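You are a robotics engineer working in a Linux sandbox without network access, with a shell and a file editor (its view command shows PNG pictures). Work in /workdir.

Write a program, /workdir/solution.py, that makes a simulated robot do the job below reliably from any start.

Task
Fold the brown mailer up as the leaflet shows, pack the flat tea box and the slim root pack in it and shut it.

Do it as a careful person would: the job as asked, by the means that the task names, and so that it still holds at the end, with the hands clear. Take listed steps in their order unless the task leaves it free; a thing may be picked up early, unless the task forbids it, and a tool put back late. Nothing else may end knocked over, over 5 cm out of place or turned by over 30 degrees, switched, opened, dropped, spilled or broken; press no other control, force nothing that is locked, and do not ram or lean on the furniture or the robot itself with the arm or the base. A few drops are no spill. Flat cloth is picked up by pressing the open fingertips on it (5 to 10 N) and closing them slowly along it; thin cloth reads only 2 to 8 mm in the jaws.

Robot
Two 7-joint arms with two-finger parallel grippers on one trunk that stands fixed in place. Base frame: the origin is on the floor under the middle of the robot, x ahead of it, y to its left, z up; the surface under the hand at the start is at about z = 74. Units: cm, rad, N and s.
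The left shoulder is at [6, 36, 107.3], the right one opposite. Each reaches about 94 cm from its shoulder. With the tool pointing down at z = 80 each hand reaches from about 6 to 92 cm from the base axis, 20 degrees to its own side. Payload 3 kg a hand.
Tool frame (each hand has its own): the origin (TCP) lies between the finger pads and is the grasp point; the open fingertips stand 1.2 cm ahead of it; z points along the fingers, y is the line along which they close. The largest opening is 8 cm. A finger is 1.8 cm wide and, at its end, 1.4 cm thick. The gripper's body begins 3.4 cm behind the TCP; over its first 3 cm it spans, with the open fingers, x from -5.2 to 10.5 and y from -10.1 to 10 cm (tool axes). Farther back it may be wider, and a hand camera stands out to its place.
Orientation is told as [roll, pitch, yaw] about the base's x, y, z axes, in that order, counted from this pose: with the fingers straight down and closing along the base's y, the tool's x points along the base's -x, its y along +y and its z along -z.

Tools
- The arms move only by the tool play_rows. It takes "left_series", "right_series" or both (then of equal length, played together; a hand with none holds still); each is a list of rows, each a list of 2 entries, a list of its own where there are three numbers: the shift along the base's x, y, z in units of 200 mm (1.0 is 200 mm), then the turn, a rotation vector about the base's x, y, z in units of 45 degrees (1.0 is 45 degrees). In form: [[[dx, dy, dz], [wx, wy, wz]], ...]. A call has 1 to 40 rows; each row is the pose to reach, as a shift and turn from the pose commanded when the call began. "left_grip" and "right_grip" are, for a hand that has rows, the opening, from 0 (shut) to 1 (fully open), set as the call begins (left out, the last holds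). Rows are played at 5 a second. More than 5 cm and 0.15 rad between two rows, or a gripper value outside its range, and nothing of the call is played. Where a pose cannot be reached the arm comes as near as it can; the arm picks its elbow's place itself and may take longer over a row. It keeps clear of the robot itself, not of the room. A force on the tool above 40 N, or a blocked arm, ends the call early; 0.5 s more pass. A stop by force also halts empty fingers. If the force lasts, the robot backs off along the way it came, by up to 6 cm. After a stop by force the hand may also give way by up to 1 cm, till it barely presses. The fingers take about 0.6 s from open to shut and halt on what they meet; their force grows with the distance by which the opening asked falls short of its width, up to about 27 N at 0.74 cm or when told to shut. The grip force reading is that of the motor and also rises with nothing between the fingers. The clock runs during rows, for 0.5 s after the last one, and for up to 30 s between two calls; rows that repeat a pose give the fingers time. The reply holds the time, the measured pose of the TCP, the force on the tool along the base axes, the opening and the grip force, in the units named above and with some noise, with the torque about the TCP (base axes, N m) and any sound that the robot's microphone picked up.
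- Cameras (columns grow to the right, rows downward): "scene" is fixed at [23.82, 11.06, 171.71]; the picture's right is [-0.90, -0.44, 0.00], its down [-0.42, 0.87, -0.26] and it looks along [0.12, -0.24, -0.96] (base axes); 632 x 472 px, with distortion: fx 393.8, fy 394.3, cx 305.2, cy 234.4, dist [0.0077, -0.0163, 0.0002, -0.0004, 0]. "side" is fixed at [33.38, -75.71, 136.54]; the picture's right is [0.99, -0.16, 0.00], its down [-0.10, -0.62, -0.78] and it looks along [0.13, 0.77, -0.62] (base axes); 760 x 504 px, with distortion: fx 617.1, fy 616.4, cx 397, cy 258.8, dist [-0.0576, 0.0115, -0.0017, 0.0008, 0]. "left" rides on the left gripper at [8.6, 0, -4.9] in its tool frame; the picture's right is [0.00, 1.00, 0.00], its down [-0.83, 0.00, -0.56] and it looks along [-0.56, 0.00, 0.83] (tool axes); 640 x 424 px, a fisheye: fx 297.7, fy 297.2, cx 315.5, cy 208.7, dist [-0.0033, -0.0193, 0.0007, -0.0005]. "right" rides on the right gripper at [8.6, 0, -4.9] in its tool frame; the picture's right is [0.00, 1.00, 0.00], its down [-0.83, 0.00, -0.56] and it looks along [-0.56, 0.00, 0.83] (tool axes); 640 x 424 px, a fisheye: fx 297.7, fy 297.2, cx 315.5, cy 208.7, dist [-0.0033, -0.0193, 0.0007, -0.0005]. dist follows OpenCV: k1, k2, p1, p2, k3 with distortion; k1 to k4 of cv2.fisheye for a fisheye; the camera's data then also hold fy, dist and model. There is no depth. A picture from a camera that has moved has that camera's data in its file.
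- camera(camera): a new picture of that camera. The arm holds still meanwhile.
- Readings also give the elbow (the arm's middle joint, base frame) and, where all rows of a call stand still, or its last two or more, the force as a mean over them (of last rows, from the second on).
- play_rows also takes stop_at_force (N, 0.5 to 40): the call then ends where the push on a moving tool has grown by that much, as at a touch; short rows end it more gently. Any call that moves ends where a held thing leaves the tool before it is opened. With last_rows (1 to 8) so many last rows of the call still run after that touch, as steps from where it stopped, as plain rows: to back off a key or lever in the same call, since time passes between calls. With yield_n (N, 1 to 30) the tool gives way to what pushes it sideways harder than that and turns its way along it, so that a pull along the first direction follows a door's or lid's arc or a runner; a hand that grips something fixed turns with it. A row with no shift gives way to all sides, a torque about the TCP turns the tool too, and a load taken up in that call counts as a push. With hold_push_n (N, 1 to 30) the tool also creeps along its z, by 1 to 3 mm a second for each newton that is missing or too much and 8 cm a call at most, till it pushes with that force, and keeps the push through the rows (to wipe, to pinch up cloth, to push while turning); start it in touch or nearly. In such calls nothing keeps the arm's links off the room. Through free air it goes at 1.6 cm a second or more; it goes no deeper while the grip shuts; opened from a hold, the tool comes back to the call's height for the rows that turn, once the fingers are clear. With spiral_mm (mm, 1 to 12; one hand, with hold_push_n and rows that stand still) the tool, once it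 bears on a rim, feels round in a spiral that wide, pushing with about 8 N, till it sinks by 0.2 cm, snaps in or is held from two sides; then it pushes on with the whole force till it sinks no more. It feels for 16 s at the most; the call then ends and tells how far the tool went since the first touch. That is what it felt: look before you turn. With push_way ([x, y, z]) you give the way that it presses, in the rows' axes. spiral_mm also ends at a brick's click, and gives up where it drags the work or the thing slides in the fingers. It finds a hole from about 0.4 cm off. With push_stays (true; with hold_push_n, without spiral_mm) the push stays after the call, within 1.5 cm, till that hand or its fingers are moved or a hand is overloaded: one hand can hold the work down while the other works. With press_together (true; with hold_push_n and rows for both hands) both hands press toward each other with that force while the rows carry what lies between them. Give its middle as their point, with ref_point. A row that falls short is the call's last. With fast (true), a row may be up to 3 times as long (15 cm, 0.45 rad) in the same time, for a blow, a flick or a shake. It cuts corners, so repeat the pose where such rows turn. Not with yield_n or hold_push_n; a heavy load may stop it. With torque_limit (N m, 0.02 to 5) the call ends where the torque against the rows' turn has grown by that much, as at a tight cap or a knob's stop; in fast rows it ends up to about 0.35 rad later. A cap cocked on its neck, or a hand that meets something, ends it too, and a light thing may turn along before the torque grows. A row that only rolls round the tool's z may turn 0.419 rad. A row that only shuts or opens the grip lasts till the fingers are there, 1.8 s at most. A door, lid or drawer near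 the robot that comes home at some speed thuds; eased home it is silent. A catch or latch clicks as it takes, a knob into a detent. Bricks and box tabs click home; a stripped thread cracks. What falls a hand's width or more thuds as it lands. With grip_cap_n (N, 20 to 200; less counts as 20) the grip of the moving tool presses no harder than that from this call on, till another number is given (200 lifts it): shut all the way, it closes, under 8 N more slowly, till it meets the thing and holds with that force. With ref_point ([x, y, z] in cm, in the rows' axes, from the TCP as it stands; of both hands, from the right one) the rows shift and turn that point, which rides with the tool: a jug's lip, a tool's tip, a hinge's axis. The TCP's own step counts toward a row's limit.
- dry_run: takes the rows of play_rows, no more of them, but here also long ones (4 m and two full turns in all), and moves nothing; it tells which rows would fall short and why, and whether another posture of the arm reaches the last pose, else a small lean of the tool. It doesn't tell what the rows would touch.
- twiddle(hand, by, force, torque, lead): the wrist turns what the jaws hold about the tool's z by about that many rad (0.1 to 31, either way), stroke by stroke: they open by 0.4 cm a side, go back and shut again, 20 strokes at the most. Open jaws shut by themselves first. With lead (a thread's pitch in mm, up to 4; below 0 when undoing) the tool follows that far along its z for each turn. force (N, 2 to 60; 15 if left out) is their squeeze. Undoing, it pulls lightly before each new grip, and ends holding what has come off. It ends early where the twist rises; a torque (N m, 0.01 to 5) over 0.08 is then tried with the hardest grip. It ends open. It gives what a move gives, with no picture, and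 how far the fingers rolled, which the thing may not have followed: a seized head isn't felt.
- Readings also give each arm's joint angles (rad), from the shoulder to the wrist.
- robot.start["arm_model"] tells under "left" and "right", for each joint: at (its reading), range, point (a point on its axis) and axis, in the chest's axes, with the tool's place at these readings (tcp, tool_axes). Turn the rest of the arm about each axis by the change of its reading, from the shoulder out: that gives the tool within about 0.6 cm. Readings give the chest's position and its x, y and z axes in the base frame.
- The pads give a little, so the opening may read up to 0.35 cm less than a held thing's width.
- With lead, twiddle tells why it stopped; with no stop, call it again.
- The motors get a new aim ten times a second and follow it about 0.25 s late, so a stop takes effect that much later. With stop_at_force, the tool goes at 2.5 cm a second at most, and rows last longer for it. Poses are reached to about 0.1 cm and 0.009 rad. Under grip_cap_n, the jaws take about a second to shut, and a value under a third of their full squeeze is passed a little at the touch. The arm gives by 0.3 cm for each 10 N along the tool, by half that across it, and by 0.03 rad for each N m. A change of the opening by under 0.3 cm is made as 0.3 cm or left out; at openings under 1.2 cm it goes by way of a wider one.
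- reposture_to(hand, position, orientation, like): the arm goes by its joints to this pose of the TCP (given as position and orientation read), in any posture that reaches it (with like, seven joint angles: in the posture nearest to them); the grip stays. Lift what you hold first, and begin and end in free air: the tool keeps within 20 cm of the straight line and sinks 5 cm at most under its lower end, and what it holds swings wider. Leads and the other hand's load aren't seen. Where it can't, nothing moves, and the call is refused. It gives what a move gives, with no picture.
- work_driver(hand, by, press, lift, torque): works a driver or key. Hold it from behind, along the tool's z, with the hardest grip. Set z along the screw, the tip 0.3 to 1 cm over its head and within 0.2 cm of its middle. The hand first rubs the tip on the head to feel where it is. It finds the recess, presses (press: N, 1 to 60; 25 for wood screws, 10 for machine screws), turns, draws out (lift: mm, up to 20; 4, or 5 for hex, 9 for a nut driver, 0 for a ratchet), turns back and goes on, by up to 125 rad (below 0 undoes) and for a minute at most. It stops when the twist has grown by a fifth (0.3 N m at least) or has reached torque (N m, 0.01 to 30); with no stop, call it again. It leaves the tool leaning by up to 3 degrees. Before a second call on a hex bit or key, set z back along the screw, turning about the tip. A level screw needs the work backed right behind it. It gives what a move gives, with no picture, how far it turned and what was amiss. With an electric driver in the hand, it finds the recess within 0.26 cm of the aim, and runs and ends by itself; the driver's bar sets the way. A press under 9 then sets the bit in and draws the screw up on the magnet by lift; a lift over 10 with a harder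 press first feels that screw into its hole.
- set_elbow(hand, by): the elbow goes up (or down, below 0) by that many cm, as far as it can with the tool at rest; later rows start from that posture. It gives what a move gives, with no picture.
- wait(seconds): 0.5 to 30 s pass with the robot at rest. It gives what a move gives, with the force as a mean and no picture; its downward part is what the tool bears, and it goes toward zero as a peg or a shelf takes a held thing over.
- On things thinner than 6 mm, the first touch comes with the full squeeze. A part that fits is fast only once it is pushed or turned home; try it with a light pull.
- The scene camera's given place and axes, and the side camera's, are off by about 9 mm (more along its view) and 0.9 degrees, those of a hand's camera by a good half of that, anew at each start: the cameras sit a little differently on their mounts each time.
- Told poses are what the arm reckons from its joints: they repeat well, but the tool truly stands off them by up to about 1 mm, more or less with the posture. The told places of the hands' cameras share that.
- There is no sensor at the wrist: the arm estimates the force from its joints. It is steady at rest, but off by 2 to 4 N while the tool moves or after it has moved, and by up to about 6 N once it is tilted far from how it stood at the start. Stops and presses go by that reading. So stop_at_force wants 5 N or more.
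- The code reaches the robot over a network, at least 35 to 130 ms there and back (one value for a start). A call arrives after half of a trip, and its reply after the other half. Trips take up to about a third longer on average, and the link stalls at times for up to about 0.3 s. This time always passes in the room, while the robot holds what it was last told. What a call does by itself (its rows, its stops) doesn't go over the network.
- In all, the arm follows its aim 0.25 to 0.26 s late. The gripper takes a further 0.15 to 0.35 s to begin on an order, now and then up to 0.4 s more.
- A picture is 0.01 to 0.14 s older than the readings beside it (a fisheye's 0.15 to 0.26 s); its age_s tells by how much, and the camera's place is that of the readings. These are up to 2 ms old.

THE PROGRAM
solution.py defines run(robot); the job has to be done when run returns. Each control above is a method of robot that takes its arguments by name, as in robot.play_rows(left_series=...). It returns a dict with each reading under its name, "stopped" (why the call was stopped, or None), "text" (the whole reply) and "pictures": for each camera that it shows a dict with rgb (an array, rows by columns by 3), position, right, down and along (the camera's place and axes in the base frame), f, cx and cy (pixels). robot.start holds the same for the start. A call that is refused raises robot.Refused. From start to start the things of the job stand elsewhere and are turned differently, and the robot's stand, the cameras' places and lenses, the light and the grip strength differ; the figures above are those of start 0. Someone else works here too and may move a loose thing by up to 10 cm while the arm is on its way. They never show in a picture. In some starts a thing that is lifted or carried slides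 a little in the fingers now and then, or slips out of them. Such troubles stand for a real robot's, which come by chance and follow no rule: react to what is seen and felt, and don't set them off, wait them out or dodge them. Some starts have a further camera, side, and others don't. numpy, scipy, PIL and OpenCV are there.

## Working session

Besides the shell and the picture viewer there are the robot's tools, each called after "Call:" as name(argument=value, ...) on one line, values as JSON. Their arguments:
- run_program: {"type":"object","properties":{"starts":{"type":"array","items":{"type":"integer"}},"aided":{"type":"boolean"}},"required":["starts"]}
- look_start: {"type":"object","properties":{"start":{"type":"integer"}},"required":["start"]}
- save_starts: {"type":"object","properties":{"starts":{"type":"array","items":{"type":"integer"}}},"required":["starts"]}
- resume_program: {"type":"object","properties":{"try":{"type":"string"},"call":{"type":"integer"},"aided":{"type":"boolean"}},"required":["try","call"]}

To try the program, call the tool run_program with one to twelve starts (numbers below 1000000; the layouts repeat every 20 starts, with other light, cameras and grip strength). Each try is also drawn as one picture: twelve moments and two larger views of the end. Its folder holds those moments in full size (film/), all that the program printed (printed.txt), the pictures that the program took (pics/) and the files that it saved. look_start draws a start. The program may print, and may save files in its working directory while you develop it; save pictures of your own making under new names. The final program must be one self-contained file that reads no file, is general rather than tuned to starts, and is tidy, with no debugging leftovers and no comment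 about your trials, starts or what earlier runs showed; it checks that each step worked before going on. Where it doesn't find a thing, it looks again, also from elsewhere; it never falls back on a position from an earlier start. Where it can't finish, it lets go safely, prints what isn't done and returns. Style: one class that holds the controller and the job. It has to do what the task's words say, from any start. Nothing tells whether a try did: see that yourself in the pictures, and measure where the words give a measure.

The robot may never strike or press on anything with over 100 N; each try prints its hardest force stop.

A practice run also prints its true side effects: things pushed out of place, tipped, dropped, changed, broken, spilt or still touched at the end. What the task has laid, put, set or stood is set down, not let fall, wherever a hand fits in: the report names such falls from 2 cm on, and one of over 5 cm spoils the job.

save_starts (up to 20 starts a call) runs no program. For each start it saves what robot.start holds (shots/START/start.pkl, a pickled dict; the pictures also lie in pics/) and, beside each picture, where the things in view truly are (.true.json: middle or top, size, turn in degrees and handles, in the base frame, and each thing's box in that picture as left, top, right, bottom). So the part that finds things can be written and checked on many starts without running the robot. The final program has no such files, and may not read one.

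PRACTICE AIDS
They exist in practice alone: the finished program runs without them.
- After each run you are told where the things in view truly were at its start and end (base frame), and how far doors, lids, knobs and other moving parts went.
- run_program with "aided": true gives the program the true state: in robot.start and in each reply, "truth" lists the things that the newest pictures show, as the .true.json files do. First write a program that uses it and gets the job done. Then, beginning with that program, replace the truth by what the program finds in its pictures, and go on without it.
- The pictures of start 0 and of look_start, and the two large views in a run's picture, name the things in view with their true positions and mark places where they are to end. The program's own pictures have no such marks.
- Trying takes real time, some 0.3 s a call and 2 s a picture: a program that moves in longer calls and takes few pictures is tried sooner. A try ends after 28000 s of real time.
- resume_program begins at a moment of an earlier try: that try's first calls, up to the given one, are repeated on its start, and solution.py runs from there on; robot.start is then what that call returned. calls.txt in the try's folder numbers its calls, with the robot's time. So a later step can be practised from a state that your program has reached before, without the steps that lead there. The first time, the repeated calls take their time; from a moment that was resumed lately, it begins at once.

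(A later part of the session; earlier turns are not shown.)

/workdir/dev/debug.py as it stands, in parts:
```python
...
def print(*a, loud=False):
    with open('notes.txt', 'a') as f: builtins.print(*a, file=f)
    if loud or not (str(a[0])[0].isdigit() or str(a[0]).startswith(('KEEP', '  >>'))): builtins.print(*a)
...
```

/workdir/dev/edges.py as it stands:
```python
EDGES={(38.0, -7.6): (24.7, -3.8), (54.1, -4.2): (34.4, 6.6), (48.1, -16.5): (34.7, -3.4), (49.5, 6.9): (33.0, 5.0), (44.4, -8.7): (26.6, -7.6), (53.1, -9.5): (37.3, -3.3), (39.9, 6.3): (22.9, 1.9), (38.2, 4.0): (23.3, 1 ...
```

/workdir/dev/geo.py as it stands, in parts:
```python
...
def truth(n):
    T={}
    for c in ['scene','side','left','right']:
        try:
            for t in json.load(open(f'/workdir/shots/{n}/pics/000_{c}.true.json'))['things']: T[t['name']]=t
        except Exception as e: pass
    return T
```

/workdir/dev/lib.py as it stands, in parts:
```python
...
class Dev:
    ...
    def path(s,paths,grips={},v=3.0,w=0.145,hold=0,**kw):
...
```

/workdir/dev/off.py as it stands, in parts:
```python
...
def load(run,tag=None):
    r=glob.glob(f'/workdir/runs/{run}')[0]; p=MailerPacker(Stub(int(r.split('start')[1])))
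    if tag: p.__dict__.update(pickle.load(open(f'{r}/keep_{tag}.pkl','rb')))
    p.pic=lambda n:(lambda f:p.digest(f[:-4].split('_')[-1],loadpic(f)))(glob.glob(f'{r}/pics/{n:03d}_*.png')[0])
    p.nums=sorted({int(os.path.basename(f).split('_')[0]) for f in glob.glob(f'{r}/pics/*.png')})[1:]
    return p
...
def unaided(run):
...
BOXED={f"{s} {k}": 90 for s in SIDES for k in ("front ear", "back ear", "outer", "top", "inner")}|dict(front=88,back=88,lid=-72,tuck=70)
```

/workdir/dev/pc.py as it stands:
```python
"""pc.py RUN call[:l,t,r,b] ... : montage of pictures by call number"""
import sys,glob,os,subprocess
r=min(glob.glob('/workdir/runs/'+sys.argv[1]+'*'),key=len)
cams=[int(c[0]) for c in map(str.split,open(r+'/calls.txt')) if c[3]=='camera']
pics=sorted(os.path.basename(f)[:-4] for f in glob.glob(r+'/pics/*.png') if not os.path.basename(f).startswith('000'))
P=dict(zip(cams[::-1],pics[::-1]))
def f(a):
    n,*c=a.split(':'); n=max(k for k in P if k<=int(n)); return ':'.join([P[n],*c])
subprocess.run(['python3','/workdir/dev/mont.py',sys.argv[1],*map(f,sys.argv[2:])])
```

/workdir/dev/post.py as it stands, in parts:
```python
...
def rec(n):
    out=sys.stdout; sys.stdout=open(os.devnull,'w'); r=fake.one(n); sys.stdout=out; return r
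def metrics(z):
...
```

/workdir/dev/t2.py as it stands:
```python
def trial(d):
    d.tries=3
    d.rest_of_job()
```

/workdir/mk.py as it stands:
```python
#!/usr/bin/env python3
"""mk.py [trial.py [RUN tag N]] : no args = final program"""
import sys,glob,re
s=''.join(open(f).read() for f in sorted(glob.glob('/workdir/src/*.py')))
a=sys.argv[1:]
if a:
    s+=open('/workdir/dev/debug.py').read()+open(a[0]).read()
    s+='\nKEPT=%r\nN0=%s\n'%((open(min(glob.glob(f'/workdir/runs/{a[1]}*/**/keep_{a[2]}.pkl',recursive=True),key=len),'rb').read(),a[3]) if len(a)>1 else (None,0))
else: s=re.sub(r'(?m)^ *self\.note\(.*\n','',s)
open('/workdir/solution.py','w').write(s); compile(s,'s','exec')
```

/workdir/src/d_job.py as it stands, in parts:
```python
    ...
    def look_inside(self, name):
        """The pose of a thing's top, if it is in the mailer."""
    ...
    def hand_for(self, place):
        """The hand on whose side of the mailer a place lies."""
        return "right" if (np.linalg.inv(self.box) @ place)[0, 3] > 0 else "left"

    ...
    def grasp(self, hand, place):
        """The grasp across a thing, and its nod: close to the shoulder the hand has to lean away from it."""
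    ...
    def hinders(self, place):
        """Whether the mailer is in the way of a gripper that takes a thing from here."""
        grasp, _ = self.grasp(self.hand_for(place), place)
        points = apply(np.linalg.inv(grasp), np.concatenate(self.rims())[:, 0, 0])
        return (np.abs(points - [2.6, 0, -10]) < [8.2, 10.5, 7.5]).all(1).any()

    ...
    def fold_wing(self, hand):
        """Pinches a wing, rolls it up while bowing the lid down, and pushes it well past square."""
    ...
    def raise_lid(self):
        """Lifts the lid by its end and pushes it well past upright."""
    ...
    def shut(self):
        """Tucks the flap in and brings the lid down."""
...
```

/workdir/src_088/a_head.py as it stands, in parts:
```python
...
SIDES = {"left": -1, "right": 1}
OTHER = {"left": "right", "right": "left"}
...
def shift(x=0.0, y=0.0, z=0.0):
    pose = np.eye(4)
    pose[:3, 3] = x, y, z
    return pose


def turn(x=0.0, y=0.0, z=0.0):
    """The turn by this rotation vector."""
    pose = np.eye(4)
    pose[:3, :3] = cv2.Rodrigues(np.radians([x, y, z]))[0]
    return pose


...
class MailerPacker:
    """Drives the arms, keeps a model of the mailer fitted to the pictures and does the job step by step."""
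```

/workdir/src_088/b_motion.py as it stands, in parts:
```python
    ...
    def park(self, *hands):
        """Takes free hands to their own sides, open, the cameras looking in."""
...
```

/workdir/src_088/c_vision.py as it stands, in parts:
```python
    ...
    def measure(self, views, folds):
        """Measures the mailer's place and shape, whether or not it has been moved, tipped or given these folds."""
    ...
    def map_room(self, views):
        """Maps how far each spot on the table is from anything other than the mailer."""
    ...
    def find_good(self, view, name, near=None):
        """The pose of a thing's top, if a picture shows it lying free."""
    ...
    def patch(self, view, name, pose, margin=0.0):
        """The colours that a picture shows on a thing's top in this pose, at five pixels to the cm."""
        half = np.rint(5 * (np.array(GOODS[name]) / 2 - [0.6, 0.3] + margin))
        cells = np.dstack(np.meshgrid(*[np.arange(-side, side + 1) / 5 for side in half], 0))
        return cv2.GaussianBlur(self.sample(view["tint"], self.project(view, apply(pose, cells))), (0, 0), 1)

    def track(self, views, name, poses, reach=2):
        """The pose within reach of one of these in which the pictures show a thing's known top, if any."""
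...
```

View /workdir/v/m.png

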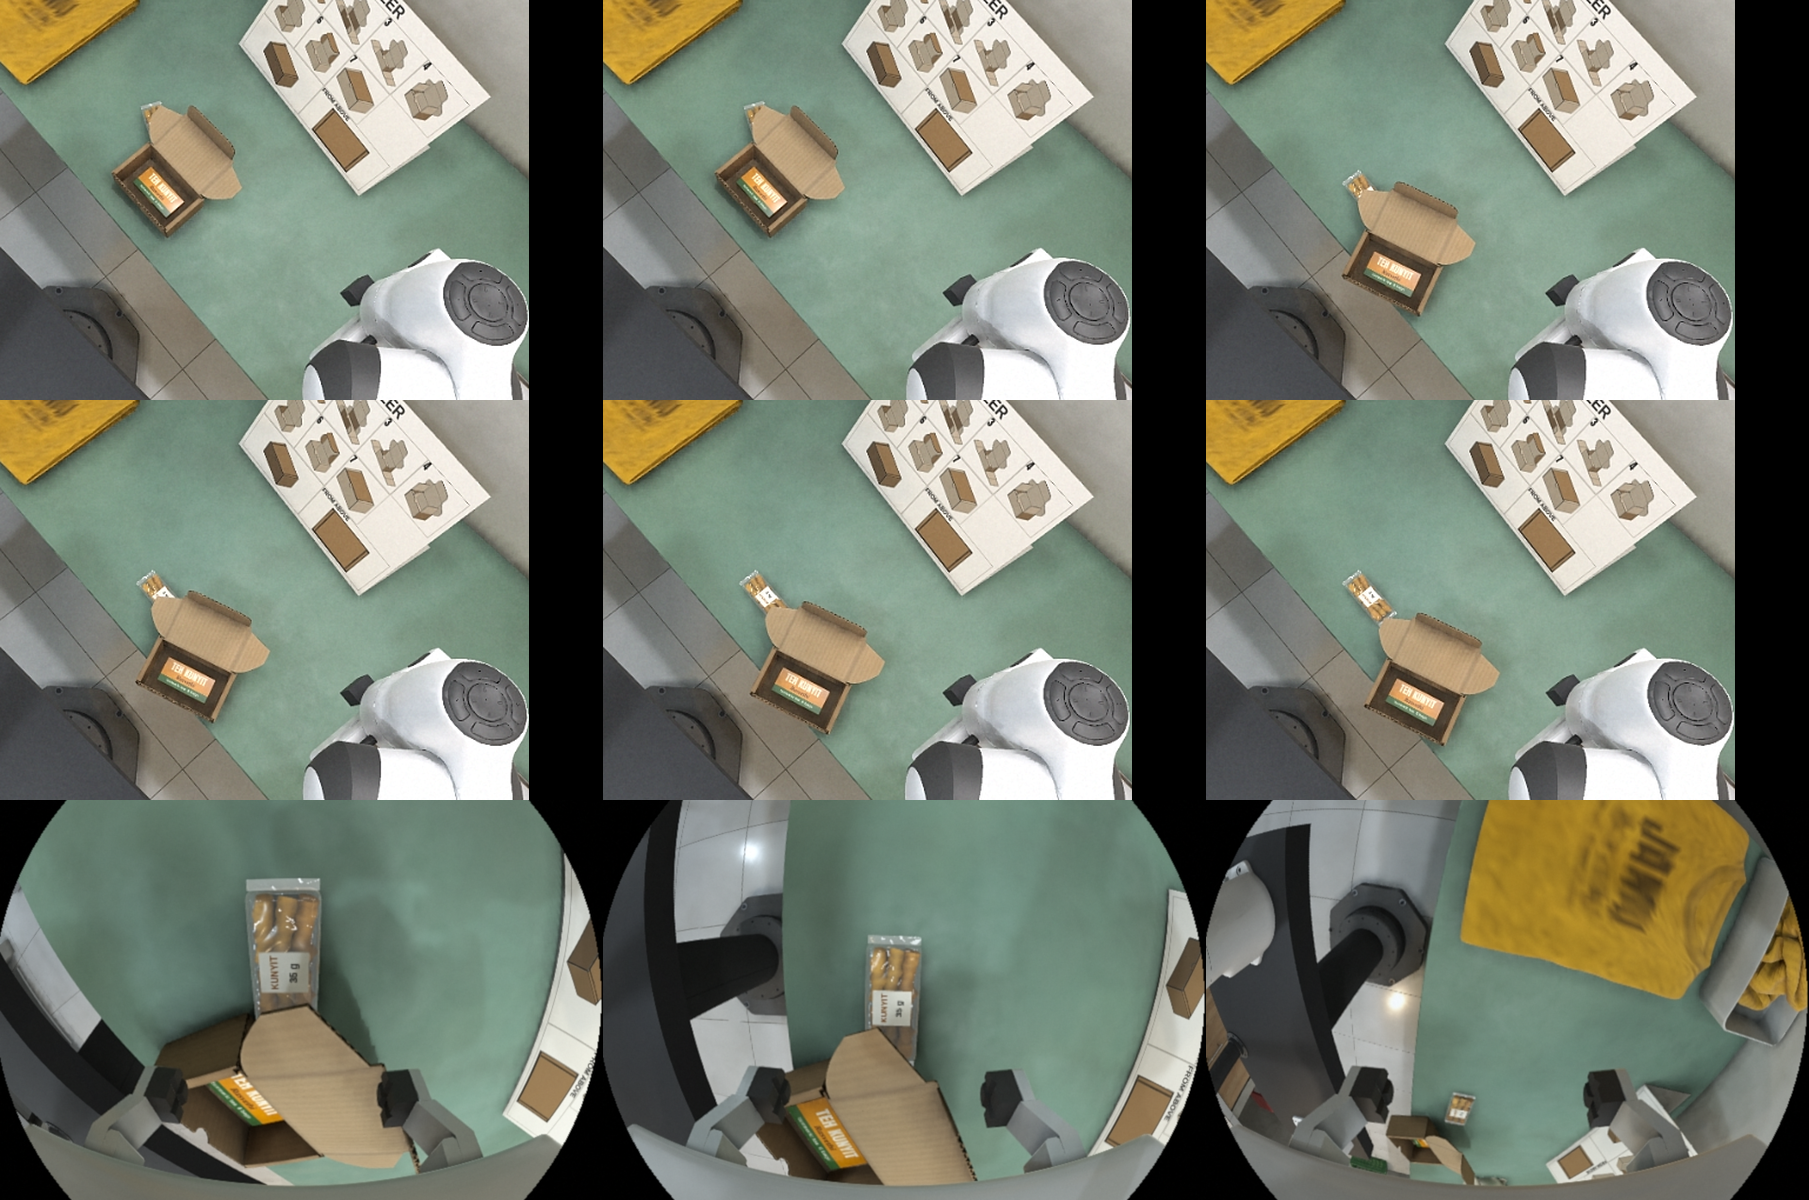

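```bash
cd /workdir
cat dev/post.py; cat runs/088_start46/printed.txt; awk '$4=="camera"{printf "%s:%s ", $1,$2}' runs/088_start46/calls.txt
```

```text
"""vectorised kinematic check. post.py [scan] [rand] [layouts]"""
import sys,os; os.environ['OMP_NUM_THREADS']='1'; sys.path.insert(0,'/workdir/dev')
import fake
from fake import *
SKIP=('f','move','go','settle','rise','back_off','both','bend','let_go','take_hold','press_down','pinch','approach','<genexpr>','<listcomp>','one','trial','<module>','attempt')
def label():
    f=sys._getframe(1); st=[]
    while f:
        if f.f_code.co_filename=='solution.py' and f.f_code.co_name not in SKIP: st.append(f'{f.f_code.co_name}:{f.f_lineno}')
        f=f.f_back
    return st[0] if not st[0].startswith(('park','overview')) else st[0].split(':')[0]+'@'+st[-1]
class Rec:
    Refused=KeyError
    def __init__(s,n):
        s.start=pickle.load(open(f'/workdir/shots/{n%20}/start.pkl','rb')); s.s=dict(s.start); s.s['text']='t: click'; s.bad=s.ev=[]
        s.cur={h:(np.array(s.s[h+'_position']),lib.R0) for h in SIDES}
    rows=Fake.rows; camera=Fake.camera; wait=Fake.wait
    def play_rows(s,**a):
        s.s=dict(s.s); s.s['stopped']='x' if 'stop_at_force' in a else None; lab=label()
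        P={h:s.rows(h,a[h+'_series']) for h in SIDES if h+'_series' in a}; n=len(next(iter(P.values()))[0]); assert n<=40
        M={h:R.as_matrix()@lib.R0 for h,(p,R) in P.items()}
        for i in range(n):
            if i and all(a[h+'_series'][i]==a[h+'_series'][i-1] for h in P): continue
            s.cur={**s.cur,**{h:(P[h][0][i],M[h][i]) for h in P}}; s.ev.append((lab,s.cur,{},tuple(P)))
        for h,(p,R) in P.items():
            s.s[h+'_position']=list(p[-1]+[0,0,(1.5 if n==12 else .9)*('stop_at_force' in a)]); s.s[h+'_orientation']=list(R[-1].as_euler('xyz'))
            if h+'_grip' in a: s.s[h+'_width']=4.7 if a.get('grip_cap_n')==20 else max(.29,a[h+'_grip']*8)
        s.s['t']=round(s.s['t']+.5+n*.2,1); return s.s
    def reposture_to(s,hand,position,orientation,like=None):
        s.cur={**s.cur,hand:(np.array(position),Rotation.from_euler('xyz',orientation).as_matrix()@lib.R0)}; s.ev.append((label(),s.cur,{hand:like},(hand,)))
        s.s={**s.s,hand+'_position':list(position),hand+'_orientation':list(orientation),'t':s.s['t']+4}; return s.s
    def dry_run(s,**a):
        h=list(a)[0][:-7]; p,R=s.rows(h,a[h+'_series']); H=HP@(R[-1].as_matrix()@lib.R0).T+p[-1]; w=p[-1]-(R[-1].as_matrix()@lib.R0)[:,2]*24
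        return {h+' hand would fall short':((H[:,0]<16.5)&(H[:,2]<74.8)).any()}
fake.Fake=Rec
def fk(a,q):
    R=np.tile(np.eye(3),(len(q),1,1)); t=np.zeros((len(q),3)); P=[];A=[]; d=q-a.q0; S=np.sin(d); C=1-np.cos(d)
    for i,(p,x) in enumerate(zip(a.pt,a.ax)):
        K=np.array([[0,-x[2],x[1]],[x[2],0,-x[0]],[-x[1],x[0],0]]); P.append(R@p+t); A.append(R@x)
        R=R@(np.eye(3)+S[:,i,None,None]*K+C[:,i,None,None]*(K@K)); t=P[-1]-R@p
    return R@a.tcp+t,R@a.R,np.stack(P,1),np.stack(A,1)
def ik(a,q,p,R,it):
    for i in range(it+1):
        x,X,P,A=fk(a,q); e=np.c_[(p-x)/30,Rotation.from_matrix(R@X.swapaxes(1,2)).as_rotvec() if it>5 else np.cross(X,R,axis=1).sum(2)/2]
        if i==it: break
        J=np.concatenate([np.cross(A,x[:,None]-P)/30,A],2)
        for k in range(2):
            dq=(J@np.linalg.solve(J.swapaxes(1,2)@J+1e-3*np.eye(6),e[...,None]))[...,0]
            lock=((q<=a.lo)&(dq<0))|((q>=a.hi)&(dq>0))
            if not lock.any(): break
            J=J*~lock[...,None]
        q=np.clip(q+dq*np.minimum(1,.3/(np.abs(dq).max(1,keepdims=True)+1e-9)),a.lo,a.hi)
    return q,30*(np.linalg.norm(e[:,:3],axis=1)+np.linalg.norm(e[:,3:],axis=1)),(x,X,P,A)
RAD=np.array([6.5]*8+[5.6]*4+[3.6]*6+[4.7]*4+[4.5]*3+[4.6]*5)
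def bodies(a,x,R,P,A):
    P=P.swapaxes(0,1); A=A.swapaxes(0,1); d=A[4]; sg=A[5]*a.sg; z=R[...,2]; w=x-z*((x-P[4])*z).sum(1,keepdims=True); L=np.linspace
    return np.concatenate([L(P[1],P[2],5),L(P[3]-6*A[3],P[3]+6*A[3],3),L(P[4]-38.4*d,P[4]-23*d,4),L(P[4]-20*d+4*sg,P[4]-5*d+9.5*sg,6),L(P[4]-sg,P[4]+8.8*sg,4),L(P[4],w,3),L(w-4*z,w+7*z,5)]).swapaxes(0,1)
ARM={h:kin.Arm(h) for h in SIDES}
for h,a in ARM.items():
    a.sg=np.sign(a.ax[5][1])*SIDES[h]; a.flip=np.sign(a.ax[4]@(a.pt[4]-a.pt[3]))
def swivel(a,q):
    x,X,P,A=a.fk(q); u=P[4]-P[1]; u/=np.linalg.norm(u); e=P[3]-P[1]; up=np.array([0,0,1.])-u[2]*u; up/=np.linalg.norm(up)
    return np.degrees(np.arctan2(e@np.cross(u,up),e@up))
def family(p,R,angles):
    a=ARM['right']; q,_=a.ik(np.array([-.9,-.45,.7,2.55,.4,.9,-1.8]),p,R,0,30); out=[]; prev=np.array([1,0,-1,0,0,0,0.])
    for t in angles:
        while swivel(a,q)<t:
            x,X,P,A=a.fk(q); n=np.linalg.svd(np.r_[np.cross(A,x-P).T/30,A.T])[2][-1]; n*=np.sign(swivel(a,q+.01*n)-swivel(a,q)); q,_=a.ik(q+.02*n,p,R,0,2)
        out.append(q)
    return np.array(out)
def track(E,h,angles):
    a=ARM[h]; L=len(E); K=len(angles) if angles else 1; N=max(map(len,E)); q=np.tile(a.q0,(L*K,1)); O={k:[] for k in 'q e B x R'.split()}; fam=None
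    for i in range(N):
        ev=[e[min(i,len(e)-1)] for e in E]; p=np.repeat([e[1][h][0] for e in ev],K,0); R=np.repeat([e[1][h][1] for e in ev],K,0); it=3 if i else 30
        for l,e in enumerate(ev):
            if h in e[2] and i<len(E[l]):
                if angles and fam is None: m=np.diag([1,SIDES[h],1]); fam=family(m@e[1][h][0],m@e[1][h][1]@m,[-15,-10,-5,0,5,10,15,20]+angles); fam[8:]=fam[8:]*[1,-1,1,1,1,1,1]+[-np.pi,0,np.pi,0,0,0,0]; h=='right' and 'v' in sys.argv and print(fam)
                q[l*K:l*K+K]=(fam[8:] if e[2][h][0]<-1 else fam[:8]) if angles else e[2][h]; it=12
        q,er,(x,X,P,A)=ik(a,q,p,R,it); A[:,4]*=a.flip
        for k,v in zip(O,(q.copy(),er,bodies(a,x,X,P,A),x,X)): O[k].append(np.float32(v))
    return {k:np.array(v).reshape(N,L,K,*v[0].shape[1:]) for k,v in O.items()}
def boxd(pts,x,R):
    d=np.abs(((pts-x[...,None,:])@R)[...,None,:]-np.float32(HB.mean(2)))-np.float32(HB[...,1]-HB[...,0])/2
    return (np.linalg.norm(np.maximum(d,0),axis=-1)+np.minimum(d.max(-1),0)).min(-1)
def rec(n):
    out=sys.stdout; sys.stdout=open(os.devnull,'w'); r=fake.one(n); sys.stdout=out; return r
def metrics(z):
    l,T,leaf,n=z; M={}
    for h in SIDES:
        t={k:v for k,v in T[h].items()}; a=ARM[h]; m=np.minimum(t['q']-a.lo,a.hi-t['q']); H=np.float32(lib.HULL)@t['R'].swapaxes(-1,-2)+t['x'][...,None,:]
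        M[h[0]+' lim']=np.where(t['e']>.3,-t['e'],m.min(-1)),m.argmin(-1)+1
        pts=np.concatenate([t['B'],H],-2); r=np.r_[RAD,[0]*H.shape[-2]]
        d=H[...,2]-74; M[h[0]+' hull']=d.min(-1),d.argmin(-1)
        d=t['B'][...,2]-RAD-74; M[h[0]+' low']=d.min(-1),d.argmin(-1)
        d=np.linalg.norm(np.maximum(np.abs(apply(leaf,pts))-[21,.1,14.8],0),axis=-1)-r; M[h[0]+' leaf']=d.min(-1),d.argmin(-1)
    A,B=T['left'],T['right']; I=slice(12,None)
    D=(np.linalg.norm(A['B'][...,I,None,:]-B['B'][...,None,I,:],axis=-1)-RAD[I,None]-RAD[I]).min((-1,-2))
    G=np.stack([D,(boxd(A['B'][...,I,:],B['x'],B['R'])-RAD[I]).min(-1),(boxd(B['B'][...,I,:],A['x'],A['R'])-RAD[I]).min(-1)]); M['gap']=G.min(0),G.argmin(0)
    if D.shape[1]==1:
        near=np.linalg.norm(A['x']-B['x'],axis=-1)<26; g=np.full(D.shape,9.)
        g[near]=np.minimum(*[boxd(np.float32(HP)@u['R'][near].swapaxes(-1,-2)+u['x'][near][:,None],v['x'][near],v['R'][near]).min(-1) for u,v in ((A,B),(B,A))]); M['hands']=g,np.int8(g*0)
    return M
LIM={'lim':.1,'hull':1.5,'low':3,'leaf':3,'gap':1.5,'hands':.5}
if __name__=='__main__':
    from multiprocessing import Pool
    N=[int(a) for a in sys.argv[1:] if a.isdigit()] or (list(range(20,60)) if 'rand' in sys.argv else list(range(20))); angles=[45,55,60,65,70,75,80,85] if 'scan' in sys.argv else None
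    pool=Pool(2); res=pool.map(rec,N); E=[r[0] for r in res]; print('time',res[0][1][-1]['t'],'calls',res[0][1][-1]['n'])
    T=dict(zip(SIDES,pool.starmap(track,[(E,h,angles) for h in SIDES])))
    MM=pool.map(metrics,[(l,{h:{k:v[:len(E[l]),l] for k,v in T[h].items()} for h in SIDES},res[l][3],N[l]) for l in range(len(N))])
    pickle.dump((N,E,{h:T[h]['q'] for h in SIDES},[r[2] for r in res]),open('/tmp/post.pkl','wb')); W={}
    for l,M in enumerate(MM):
        labs=np.array([e[0].split(':')[0] if angles else e[0] for e in E[l]]); mv={h[0]:np.array([h in e[3] for e in E[l]]) for h in SIDES}
        for lab in dict.fromkeys(labs):
            for k,(v,i) in M.items():
                sel=(labs==lab)&(mv[k[0]] if k[1]==' ' else True)
                if sel.any(): j=v[sel].argmin(0); W.setdefault((str(lab),k),[]).append((v[sel].min(0),i[sel][j,range(len(j))],N[l]))
    for (lab,k),L in W.items():
        V=np.array([x[0] for x in L]); lim=LIM[k.split()[-1]]
        if V.min()>=lim: continue
        if angles: print(f'{lab[:22]:22s}{k:8s}',' '.join(f'{max(v,-9.9):5.2f}/{L[j][1][c]:<2d}' if v<lim else '   .    ' for c,(v,j) in enumerate(zip(V.min(0),V.argmin(0)))))
        else: print(lab,k,f'x{(V<lim).sum()}',' '.join(f'{L[j][2]}:{V[j,0]:.2f}/{L[j][1][0]}' for j in V[:,0].argsort()[:3] if V[j,0]<lim))
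stand the front wall up: an arm was held up
pack the root pack: an arm was held up
The mailer is folded, packed and shut.
5:14.0 6:14.2 7:14.3 8:14.4 10:18.1 12:20.5 14:24.2 18:33.0 20:35.6 22:39.3 25:43.8 27:45.8 28:45.8 29:45.9 31:50.4 32:50.5 40:66.7 41:66.8 42:66.8 58:106.5 59:106.6 60:106.6 62:110.8 63:110.8 69:125.2 70:125.3 71:125.4 88:170.8 89:170.9 90:171.0 121:269.9 122:270.0 123:270.1 129:289.0 130:289.1 175:401.5 176:401.6 177:401.7 220:510.9 221:511.0 222:511.0 224:512.7 226:518.9 228:522.3 232:532.9 240:550.3 244:559.1 247:563.5 249:565.3 250:565.3 251:565.4 253:567.2 255:573.9 264:587.0 265:587.0 266:587.1 268:588.8 270:595.4 272:598.9 276:612.5 284:639.1 288:647.9 291:653.8 293:655.6 294:655.6 295:655.7 314:702.2 315:702.3 316:702.4 336:749.4 337:749.5 338:749.6 351:787.7 352:787.8 353:787.9 360:804.8 366:813.2 380:839.0 381:839.1 382:839.2 
```

```bash
cd /workdir && cat dev/fake.py | cut -c1-260 | head -60; cat dev/lf5.py | cut -c1-260
```

```text
"""kinematic check of solution.py (debug build) without physics: fake.py [-v] layouts..."""
import sys,os; os.environ['OMP_NUM_THREADS']='1'; sys.path.insert(0,'/workdir/dev')
exec(compile(open('/workdir/solution.py').read(),'solution.py','exec'))
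from geo import truth
from edges import EDGES
import kin, lib
os.chdir('/tmp'); cv2.setNumThreads(1)
def seg(a,b,r,k): return [(*p,r) for p in np.linspace(a,b,k)]
HB=lib.BOXES[:6]
HP=np.concatenate([np.stack(np.meshgrid(*[np.linspace(a,b,int((b-a)/2.5)+2) for a,b in B]),-1).reshape(-1,3) for B in HB])
def body(arm,q):
    x,R,P,A=arm.fk(q); d=A[4]*np.sign(A[4]@(P[4]-P[3])); sg=A[5]*arm.sg; z=R[:,2]; w=x-z*((x-P[4])@z)
    S=seg(P[1],P[2],6.5,5)+seg(P[3]-6*A[3],P[3]+6*A[3],6.5,3)+seg(P[4]-38.4*d,P[4]-23*d,5.6,4)+seg(P[4]-20*d+4*sg,P[4]-5*d+9.5*sg,3.6,6)+seg(P[4]-1*sg,P[4]+8.8*sg,4.7,4)+seg(P[4],w,4.5,3)+seg(w-4*z,w+7*z,4.6,5)
    return np.array(S),x,R
NAMES=['upper']*5+['elbow']*3+['fore']*4+['strut']*6+['j6']*4+['l6']*3+['l7']*5
def hd(pts,x,R):
    d=np.abs(((pts-x)@R)[:,None]-HB.mean(2))-(HB[...,1]-HB[...,0])/2
    return (np.linalg.norm(np.maximum(d,0),axis=2)+np.minimum(d.max(2),0)).min(1)
def clear(a,b):
    D=np.linalg.norm(a[0][:,None,:3]-b[0][:,:3],axis=2)-a[0][:,3:]-b[0][:,3]; i,j=np.unravel_index(D.argmin(),D.shape)
    o=[(D.min(),NAMES[i]+'/'+NAMES[j])]
    for u,v,f in ((a,b,'%s/hand'),(b,a,'hand/%s')):
        e=hd(u[0][:,:3],*v[1:])-u[0][:,3]; o.append((e.min(),f%NAMES[e.argmin()]))
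        if np.linalg.norm(u[1]-v[1])<26: o.append((hd(HP@u[2].T+u[1],*v[1:]).min(),'hands'))
    return min(o)
def trunk(b):
    H=HP@b[2].T+b[1]; return min((np.hypot(*b[0][:,:2].T)-b[0][:,3]).min(),np.hypot(*H[:,:2].T).min())-6.7
class Fake:
    Refused=KeyError
    def __init__(s,n):
        s.start=pickle.load(open(f'/workdir/shots/{n}/start.pkl','rb')); s.s=dict(s.start); s.s['text']='t: click'; s.bad={}
        s.arm={h:kin.Arm(h) for h in SIDES}; s.q={h:np.array(s.s[h+'_joint angles']) for h in SIDES}
        for h,a in s.arm.items(): a.sg=np.sign(a.ax[5][1])*SIDES[h]
        s.b={h:body(s.arm[h],s.q[h]) for h in SIDES}
    def flag(s,kind,v,info=''):
        f=sys._getframe(1); st=[]
        while f:
            if f.f_code.co_filename=='solution.py' and f.f_code.co_name not in ('f','move','go','settle','rise','back_off','both','bend','let_go','take_hold','press_down'): st.append(f'{f.f_code.co_name}:{f.f_lineno}')
            f=f.f_back
        k=(st[0],kind)
        if k not in s.bad or v<s.bad[k][0]: s.bad[k]=(v,info)
    def rows(s,h,series):
        S=np.array(series); R=(Rotation.from_rotvec(S[:,1]*np.pi/4)*Rotation.from_euler('xyz',s.s[h+'_orientation']))
        return s.s[h+'_position']+S[:,0]*20,R
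    def play_rows(s,**a):
        s.s=dict(s.s); s.s['stopped']='x' if 'stop_at_force' in a else None
        P={h:s.rows(h,a[h+'_series']) for h in SIDES if h+'_series' in a}; n=len(next(iter(P.values()))[0]); assert n<=40
        for i in range(n):
            if i and all(a[h+'_series'][i]==a[h+'_series'][i-1] for h in P): continue
            for h,(p,R) in P.items():
                q,e=s.arm[h].ik(s.q[h],p[i],R[i].as_matrix()@lib.R0,gain=0,it=3)
                if e>.1: q,e=s.arm[h].ik(q,p[i],R[i].as_matrix()@lib.R0,gain=0,it=40)
                jump=np.abs(q-s.q[h]).max(); s.q[h]=q; s.b[h]=body(s.arm[h],q); m=s.arm[h].margin(q)
                if e>.3: s.flag(h[0]+' SHORT',-e,f'j{m.argmin()+1}')
                elif m.min()<.04: s.flag(h[0]+' limit',m.min(),f'j{m.argmin()+1}')
                if jump>.6: s.flag(h[0]+' jump',-jump)
                if trunk(s.b[h])<0: s.flag(h[0]+' trunk',trunk(s.b[h]))
                B=s.b[h]; H=lib.HULL@B[2].T+B[1]; low=min((B[0][:,2]-B[0][:,3]).min(),H[:,2].min())-74
                if low<2.2: s.flag(h[0]+' low',low)
                pts=np.r_[B[0],np.c_[H,H[:,0]*0]]; L=apply(s.leaf,pts[:,:3]); dl=(np.linalg.norm(np.maximum(np.abs(L)-[20,.3,14.5],0),axis=1)-pts[:,3]).min()
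exec(open('/workdir/dev/off.py').read())
from multiprocessing import Pool
cv2.setNumThreads(1)
def gaps(p,way):
    P=np.concatenate(p.rims())[:,0,0]; P=apply(np.linalg.inv(p.box),P[P[:,2]<HEIGHT+2.5])
    W=[b for a,c in zip(way,way[1:]) for b in np.linspace(a,c,6)] or way
    S=np.array([apply(b,P) for b in W]); R=p.sample(p.room,(S-GRID[0,0])[...,:2]/CELL); deep=apply(np.linalg.inv(p.bench),S)[...,1]>35
    return f"{np.where(deep,R,9).min():4.1f}/{np.where(deep,9,R).min():4.1f}"
def one(r):
    run=os.path.basename(r); K=[load(run,t) for t in ('0','1','2')]
    for p in K: p.state.setdefault('tipped',0.)
    p=K[0]; w=p.way(p.stage((np.linalg.inv(p.bench)@p.box)[0,3],8.5)); s=f"{run[:3]}_{run[9:]:2} slide {gaps(p,w)} y{w[-1][1,3]:3.0f} d{min((np.linalg.inv(p.bench)@b)[1,3] for b in w):3.0f}"
    p=K[1]; sign=SIDES[p.near]; a=p.stage(-8*sign,20,-84*sign-np.degrees(np.arcsin(p.bench[0,0]))); s+=f" | across {gaps(p,[a])} {a[0,3]:3.0f} {a[1,3]*sign:3.0f}"
    p=K[2]; p.box=a; w=p.way(p.stage(0,21.5),3); m=w[len(w)//2]; s+=f" | turn {gaps(p,w)} via {m[0,3]:3.0f} {m[1,3]*sign:3.0f} to {w[-1][0,3]:3.0f} {w[-1][1,3]*sign:3.0f}"
    if len(sys.argv)>1:
        e=load(run,'10'); reg=(apply(np.linalg.inv(p.bench),GRID)[...,1]>35)&(np.abs(GRID[...,1]-p.state['y'])<30)&(np.abs(K[1].room)<.3)&(apply(np.linalg.inv(p.bench),GRID)[...,1]<48)
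        s+=f" | leaf {np.percentile(np.abs(e.room[reg]),90):.1f}"
    return s
print('\n'.join(Pool(2).map(one,sorted(glob.glob('/workdir/runs/08[2567]*')))))
```

```bash
cd /workdir && sed -n '/^def one/,$p' dev/fake.py | cut -c1-300; sed -n 42,70p runs/088_start46/calls.txt | cut -d' ' -f1,2,4 | sed 's/play_rows/p/;s/camera/C/' | tr '\n' ';'; echo; sed -n 251,270p runs/088_start46/calls.txt | cut -d' ' -f1,2,4 | sed 's/play_rows/p/;s/camera/C/' | tr '\n' ';'; python3 dev/pc.py 088_start46 40 58 253 255 264 270
```

```text
def one(n):
    T=truth(n); m=T['brown mailer']; ex,ey=EDGES[tuple(m['centre'][:2])]; bench=shift(ex,0,74)@turn(z=ey-90); F=Fake(n)
    lf=T.get('leaflet') or {'centre':[ex+52,m['centre'][1],87.3],'yaw':ey-90}
    F.leaf=np.linalg.inv(shift(*lf['centre'])@turn(z=lf['yaw'])@shift(y=-2.95)@turn(x=-27))
    P={k:shift(*T[t]['centre'])@turn(z=T[t]['yaw']) for k,t in (('root pack','slim root pack'),('tea box','flat tea box'))}
    room=np.min([(np.abs(apply(np.linalg.inv(P[k]),GRID)[...,:2])-np.array(GOODS[k])/2).max(2) for k in P]+[(np.abs(apply(np.linalg.inv(shift(*lf['centre'])@turn(z=lf['yaw'])),GRID)[...,:2])-[21,9.65]).max(2)],0).astype(np.float32)
    class D(Debug):
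        quiet=True
        def look(s,c): return {'camera':c}
        def search(s,v,*a):
            if s.bench is None: s.state.update(x=m['centre'][0],y=m['centre'][1],yaw=m['yaw'])
        def fit(s,*a,**k): return 500
        def in_sight(s,*a): return True
        def cover(s,*a): return np.array([5000,0])
        def measure(s,v,folds): s.state.update(folds if len(v)>1 else {})
        def force(s,h): return 12
        def patch(s,*a): return np.zeros((2,2,2))
        def track(s,v,k,poses,*a):
            return poses[0] if len(poses)<2 else s.box
        def ground(s,*a): return 0
        def find_edge(s,*a): return bench
        def map_room(s,*a): s.room=room
        def find_good(s,v,k,*a): return P[k]
        def keep(s,t): s.marks=getattr(s,'marks',[])+[(round(s.state['x']),round(s.state['y']))]
    for k,v in OVER.items(): setattr(D,k,v)
    d=D(F); trial(d); return F.bad,d.robot.log,d.marks,F.leaf
OVER={}
if __name__=='__main__':
    from multiprocessing import Pool
    N=[int(a) for a in sys.argv[1:] if a.isdigit()] or list(range(20))
    out=sys.stdout; sys.stdout=open(os.devnull,'w'); res=Pool(2).map(one,N); sys.stdout=out
    pickle.dump(dict(zip(N,res)),open('/tmp/fake.pkl','wb'))
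    for k in sorted({k for r in res for k in r[0]},key=lambda k:int(k[0].split(':')[1])):
        L=sorted((r[0][k],n) for n,r in zip(N,res) if k in r[0])
        print(*k,f'x{len(L)}',' '.join(f'{n}:{v:.1f}{i}' for (v,i),n in L[:3]))
42 66.8 C;43 73.2 p;44 78.0 p;45 78.7 p;46 80.4 p;47 82.0 p;48 82.0 dry_run;49 83.0 p;50 85.2 p;51 88.6 p;52 89.6 p;53 91.8 p;54 93.9 p;55 99.3 p;56 103.8 reposture_to;57 106.4 p;58 106.5 C;59 106.6 C;60 106.6 C;61 110.7 p;62 110.8 C;63 110.8 C;64 112.4 p;65 118.1 p;66 120.3 p;67 123.2 p;68 125.2 p;69 125.2 C;70 125.3 C;
251 565.4 C;252 567.2 p;253 567.2 C;254 573.9 p;255 573.9 C;256 576.3 p;257 577.1 p;258 577.9 p;259 579.4 p;260 581.6 p;261 583.8 p;262 585.5 reposture_to;263 586.9 p;264 587.0 C;265 587.0 C;266 587.1 C;267 588.7 p;268 588.8 C;269 595.4 p;270 595.4 C;
```

View /workdir/v/m.png

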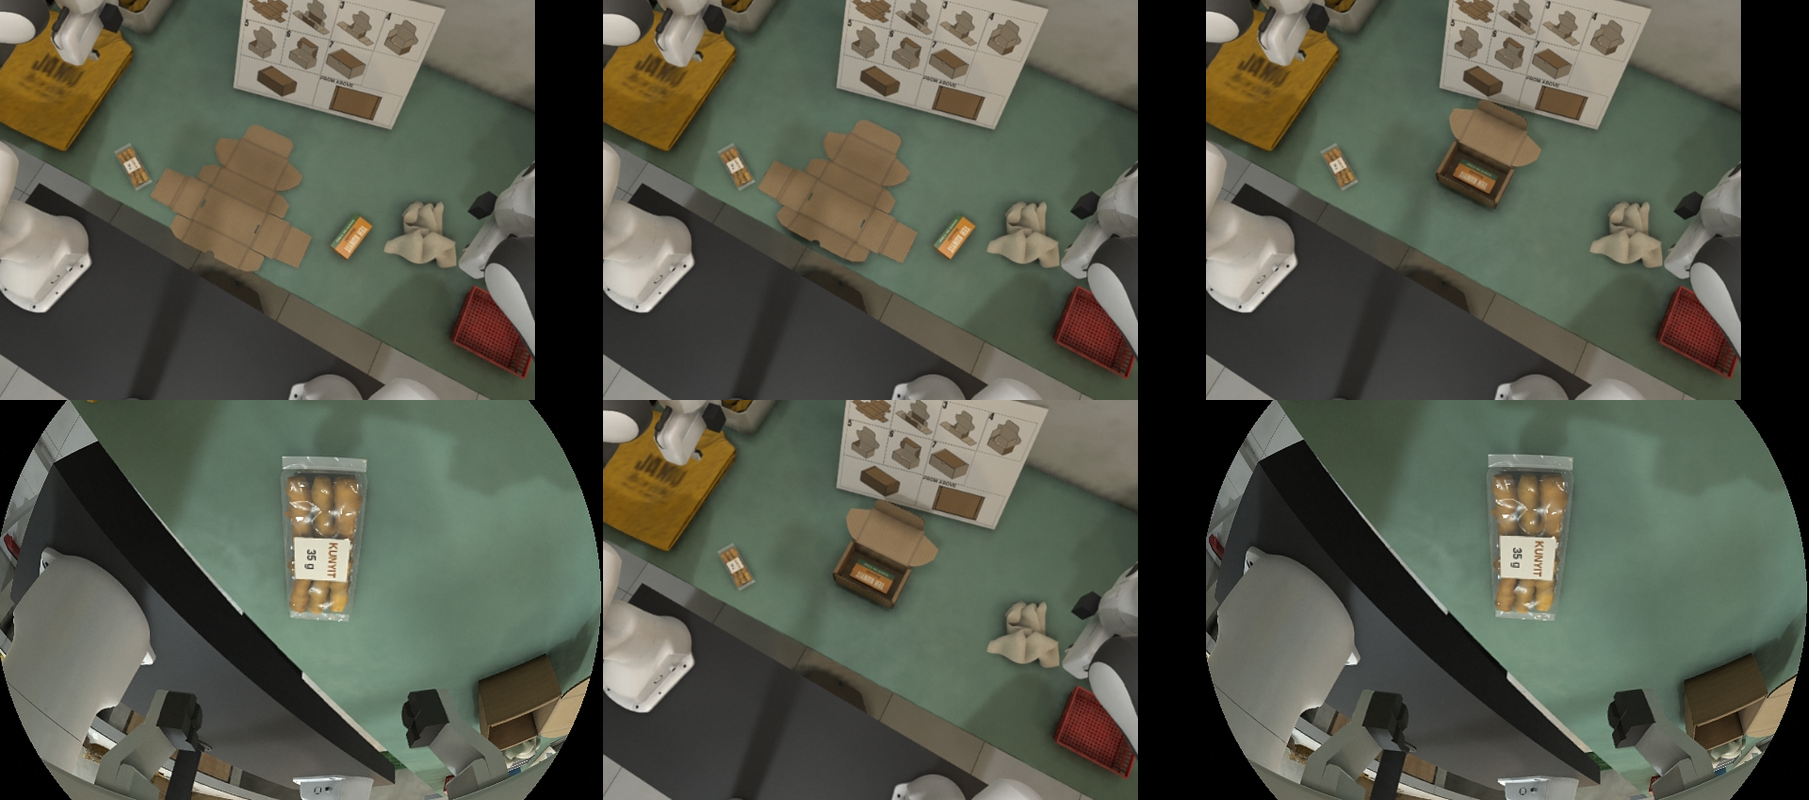

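```bash
cd /workdir && ./mk.py dev/t2.py && python3 dev/post.py | grep -E "pick_up|grip_gently|carry_in|look_inside" | grep -v hull; cat > dev/reg.py <<'E'
"""reach of the steps after the walls at several places"""
import sys; sys.argv=sys.argv[:1]+sys.argv[1:]
sys.path.insert(0,'/workdir/dev')
from post import *
import fake
CASES=[(x,y,yaw,near) for x in (36,41,46,51) for y in (-18,-12,-6,0,6,12,18) for yaw in (-90,) for near in ('right',)]
def rec2(c):
    x,y,yaw,near=c
    def trial(d):
        d.state.update({f"{s} {k}": 90 for s in SIDES for k in ("front ear", "back ear", "outer", "top", "inner")},front=88,back=88,lid=-72,tuck=70,x=x,y=y,yaw=yaw)
        d.near,d.far=near,OTHER[near]; d.park(*SIDES); d.faces={'tea box':0}
        d.look_inside('tea box')
        for s in SIDES: d.fold_wing(s); d.park(*SIDES)
        d.raise_lid(); d.park(*SIDES); d.shut(); d.park(*SIDES); d.marks=[]
    fake.trial=trial
    return rec(0)
from multiprocessing import Pool
pool=Pool(2); res=pool.map(rec2,CASES); E=[r[0] for r in res]
T=dict(zip(SIDES,pool.starmap(track,[(E,h,None) for h in SIDES])))
for l,c in enumerate(CASES):
    M=metrics((l,{h:{k:v[:len(E[l]),l] for k,v in T[h].items()} for h in SIDES},res[l][3],0)); s=str(c[:2])
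    for k in ('l lim','r lim','gap'):
        v,i=M[k]; v=v[:,0]; j=v.argmin(); s+=f' | {k} {v[j]:.2f}/{i[j,0]} {E[l][j][0]}' if v[j]<(0 if 'lim' in k else 1) else ''
    print(s)
E
python3 dev/reg.py
```

```text
pick_up:986 l lim x1 6:0.08/4
pick_up:993 l lim x1 6:0.08/4
carry_in:1011 l lim x1 6:0.08/4
(36, -18) | r lim -12.78/4 hold_front:666
(36, -12) | r lim -1.08/4 hold_front:666
(36, -6)
(36, 0)
(36, 6) | l lim -3.23/4 park@park:229
(36, 12) | l lim -12.56/4 park@park:229
(36, 18) | l lim -17.40/4 park@park:229
(41, -18)
(41, -12)
(41, -6)
(41, 0)
(41, 6)
(41, 12)
(41, 18) | r lim -2.80/4 raise_lid:1101
(46, -18) | l lim -39.26/4 park@fold_wing:1079
(46, -12)
(46, -6)
(46, 0)
(46, 6)
(46, 12) | r lim -3.13/4 raise_lid:1101
(46, 18) | r lim -7.54/2 raise_lid:1101
(51, -18) | l lim -39.15/4 park@fold_wing:1079
(51, -12)
(51, -6)
(51, 0) | r lim -0.66/2 raise_lid:1101
(51, 6) | r lim -39.79/4 park@raise_lid:1107
(51, 12) | r lim -39.79/4 park@raise_lid:1107
(51, 18) | r lim -39.79/4 park@fold_wing:1079
```

```bash
cd /workdir && cat > dev/gp.py <<'E'
exec(open('/workdir/dev/off.py').read())
from edges import EDGES
p=load('088_start46'); p.state.update(x=45,y=0,yaw=-90)
for n in range(20):
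    T=truth(n); m=T['brown mailer']; s=f"{n:2d} edge {EDGES[tuple(m['centre'][:2])]}"
    for t in ('flat tea box','slim root pack'):
        c=np.array(T[t]['centre']); P=shift(*c)@turn(z=T[t]['yaw']); h=p.hand_for(P); g,nod=p.grasp(h,P)
        fl=(g@shift(z=-21))[:2,3]
        s+=f" | {c[0]:4.0f} {c[1]:4.0f} own {np.hypot(c[0]-6,abs(c[1])-36):.0f} other {np.hypot(c[0]-6,abs(c[1])+36):.0f} nod {nod:3.0f} fl {np.hypot(fl[0]-6,abs(fl[1])-36):.0f}"
    print(s)
E
python3 dev/gp.py
```

```text
 0 edge (24.7, -3.8) |   43  -33 own 37 other 78 nod  -0 fl 37 |   41   22 own 38 other 68 nod   0 fl 38
 1 edge (34.4, 6.6) |   43  -29 own 37 other 75 nod  -0 fl 37 |   42   28 own 37 other 73 nod   0 fl 37
 2 edge (34.7, -3.4) |   44  -40 own 38 other 85 nod   0 fl 38 |   49   16 own 47 other 67 nod  -0 fl 47
 3 edge (33.0, 5.0) |   48  -12 own 48 other 64 nod  -0 fl 48 |   40   37 own 34 other 80 nod  -0 fl 34
 4 edge (26.6, -7.6) |   40  -34 own 34 other 77 nod  -0 fl 34 |   45   17 own 43 other 66 nod  -0 fl 43
 5 edge (37.3, -3.3) |   56  -37 own 50 other 89 nod   0 fl 50 |   55   19 own 52 other 74 nod  -0 fl 52
 6 edge (22.9, 1.9) |   42  -23 own 38 other 69 nod   0 fl 38 |   31   31 own 25 other 72 nod   7 fl 29
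 7 edge (23.3, 1.1) |   39  -25 own 35 other 69 nod  -0 fl 35 |   42   33 own 36 other 78 nod   0 fl 36
 8 edge (28.2, -2.9) |   47  -27 own 42 other 75 nod  -0 fl 42 |   40   25 own 36 other 70 nod   0 fl 36
 9 edge (23.5, -7.0) |   33  -26 own 29 other 67 nod -16 fl 35 |   34   26 own 30 other 69 nod -12 fl 34
10 edge (33.4, -0.3) |   42  -17 own 41 other 64 nod   0 fl 41 |   53   40 own 47 other 89 nod   0 fl 47
11 edge (32.1, -0.5) |   45  -36 own 39 other 82 nod  -0 fl 39 |   45   15 own 44 other 65 nod  -0 fl 44
12 edge (36.0, -5.1) |   43  -37 own 37 other 82 nod  -0 fl 37 |   58   12 own 58 other 71 nod   0 fl 58
13 edge (27.2, 3.2) |   36  -13 own 38 other 58 nod  -0 fl 38 |   40   44 own 35 other 87 nod  -0 fl 35
14 edge (23.3, -1.1) |   35  -33 own 29 other 75 nod  12 fl 34 |   41   25 own 37 other 71 nod  -0 fl 37
15 edge (24.6, 0.8) |   34  -21 own 31 other 63 nod  -6 fl 34 |   36   38 own 30 other 80 nod  -2 fl 32
16 edge (27.7, -6.5) |   39  -31 own 34 other 75 nod   0 fl 34 |   39   28 own 34 other 72 nod  -0 fl 34
17 edge (25.1, 3.6) |   35  -24 own 31 other 67 nod   4 fl 34 |   45   30 own 40 other 77 nod  -0 fl 40
18 edge (22.9, -1.1) |   43  -26 own 39 other 72 nod  -0 fl 39 |   32   27 own 28 other 69 nod   5 fl 31
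19 edge (37.9, -4.1) |   56  -32 own 51 other 85 nod   0 fl 51 |   53   24 own 49 other 76 nod  -0 fl 49
```

```bash
cd /workdir && for r in runs/08[67]_*; do echo -n "$(basename $r) "; grep -h " track " $r/notes.txt | awk '{printf "%s ", $3}'; echo; done; cat > dev/o6.py <<'E'
exec(open('/workdir/dev/off.py').read())
MailerPacker.note=lambda s,*a:print('   ',*a)
p=unaided('088_start52'); print(p.F(),p.bench[:2,3],p.bench[0,0])
p.state.update(BOXED); V=[p.c(n) for n in (284,285,286)]; p.measure(V,{}); p.map_room(V); print(p.F())
for n in (224,225,226,228,232,236,260,264,268,288,289,290,292): print(n,end=''); pl=p.find_good(p.c(n),'root pack')
print(pl[:2,3],p.hinders(pl))
v=p.c(296); pl=p.find_good(v,'root pack',pl); p.faces['root pack']=p.patch(v,'root pack',pl)
views=[p.c(309),p.c(313)]; p.measure([*views,p.c(316)],{}); print(p.F())
p.track(views,'root pack',[p.box @ shift(x, 0, z) @ turn(z=end + yaw) for x in (-4, 0, 4) for z in (2, 3.7, 5.5, 7.5) for end in (0, 180) for yaw in range(-20, 21, 10)])
E
python3 dev/o6.py
```

```text
086_start26 0.86 0.94 0.83 0.88 0.71 0.83 
086_start29 0.99 0.99 0.95 0.95 0.78 0.88 
086_start30 0.84 0.96 0.88 0.88 0.65 0.85 
086_start31 0.95 0.96 0.93 0.94 0.61 0.81 
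086_start33 0.98 0.97 0.95 0.87 0.72 0.87 
086_start37 0.88 0.99 0.98 0.94 0.92 0.79 0.83 
087_start23 0.98 0.97 0.96 0.93 0.70 0.83 
087_start27 0.99 0.99 0.96 0.92 0.83 0.80 
087_start32 0.99 0.99 0.96 0.90 0.48 0.74 
087_start34 0.89 0.95 0.85 0.95 0.85 0.82 
087_start35 0.97 0.97 0.92 0.91 0.65 0.89 
087_start36 0.85 0.94 0.82 0.89 0.65 0.83 
087_start38 0.99 0.99 0.98 0.94 0.88 0.67 0.85 
087_start39 0.99 0.98 0.96 0.91 0.70 0.77 
[45.7, -14.4, -128.5, 0.0, 0.0, 0.0, 0.0] [35.87  0.  ] -0.09647530673220832
    measured 6 0.005 89 88 -73 72 0
[45.9, -0.6, -94.7, 89.3, 88.0, -73.3, 72.3]
224    root pack 0.45 76.75 -26.25 75
225    root pack 0.73 56.25 9.25 63
226    root pack 0.49 77.0 -25.75 78
228    root pack 0.73 56.5 9.5 60
232    root pack 0.69 56.0 9.0 60
236    root pack 0.66 56.25 9.25 57
260    root pack 0.72 56.5 9.5 63
264    root pack 0.69 56.0 9.0 60
268    root pack 0.65 56.25 9.25 57
288    root pack 0.46 76.75 -26.25 75
289    root pack 0.73 56.0 9.0 63
290    root pack 0.49 77.0 -25.75 78
292    root pack 0.74 56.5 9.25 60
[56.5   9.25] True
    root pack 0.66 57.0 10.25 60
    measured 6 0.019 90 89 -77 72 38
[48.1, -12.6, -252.3, 89.8, 88.8, -77.2, 72.3]
    track 0.63 [6.56 1.2  5.5 ]
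```

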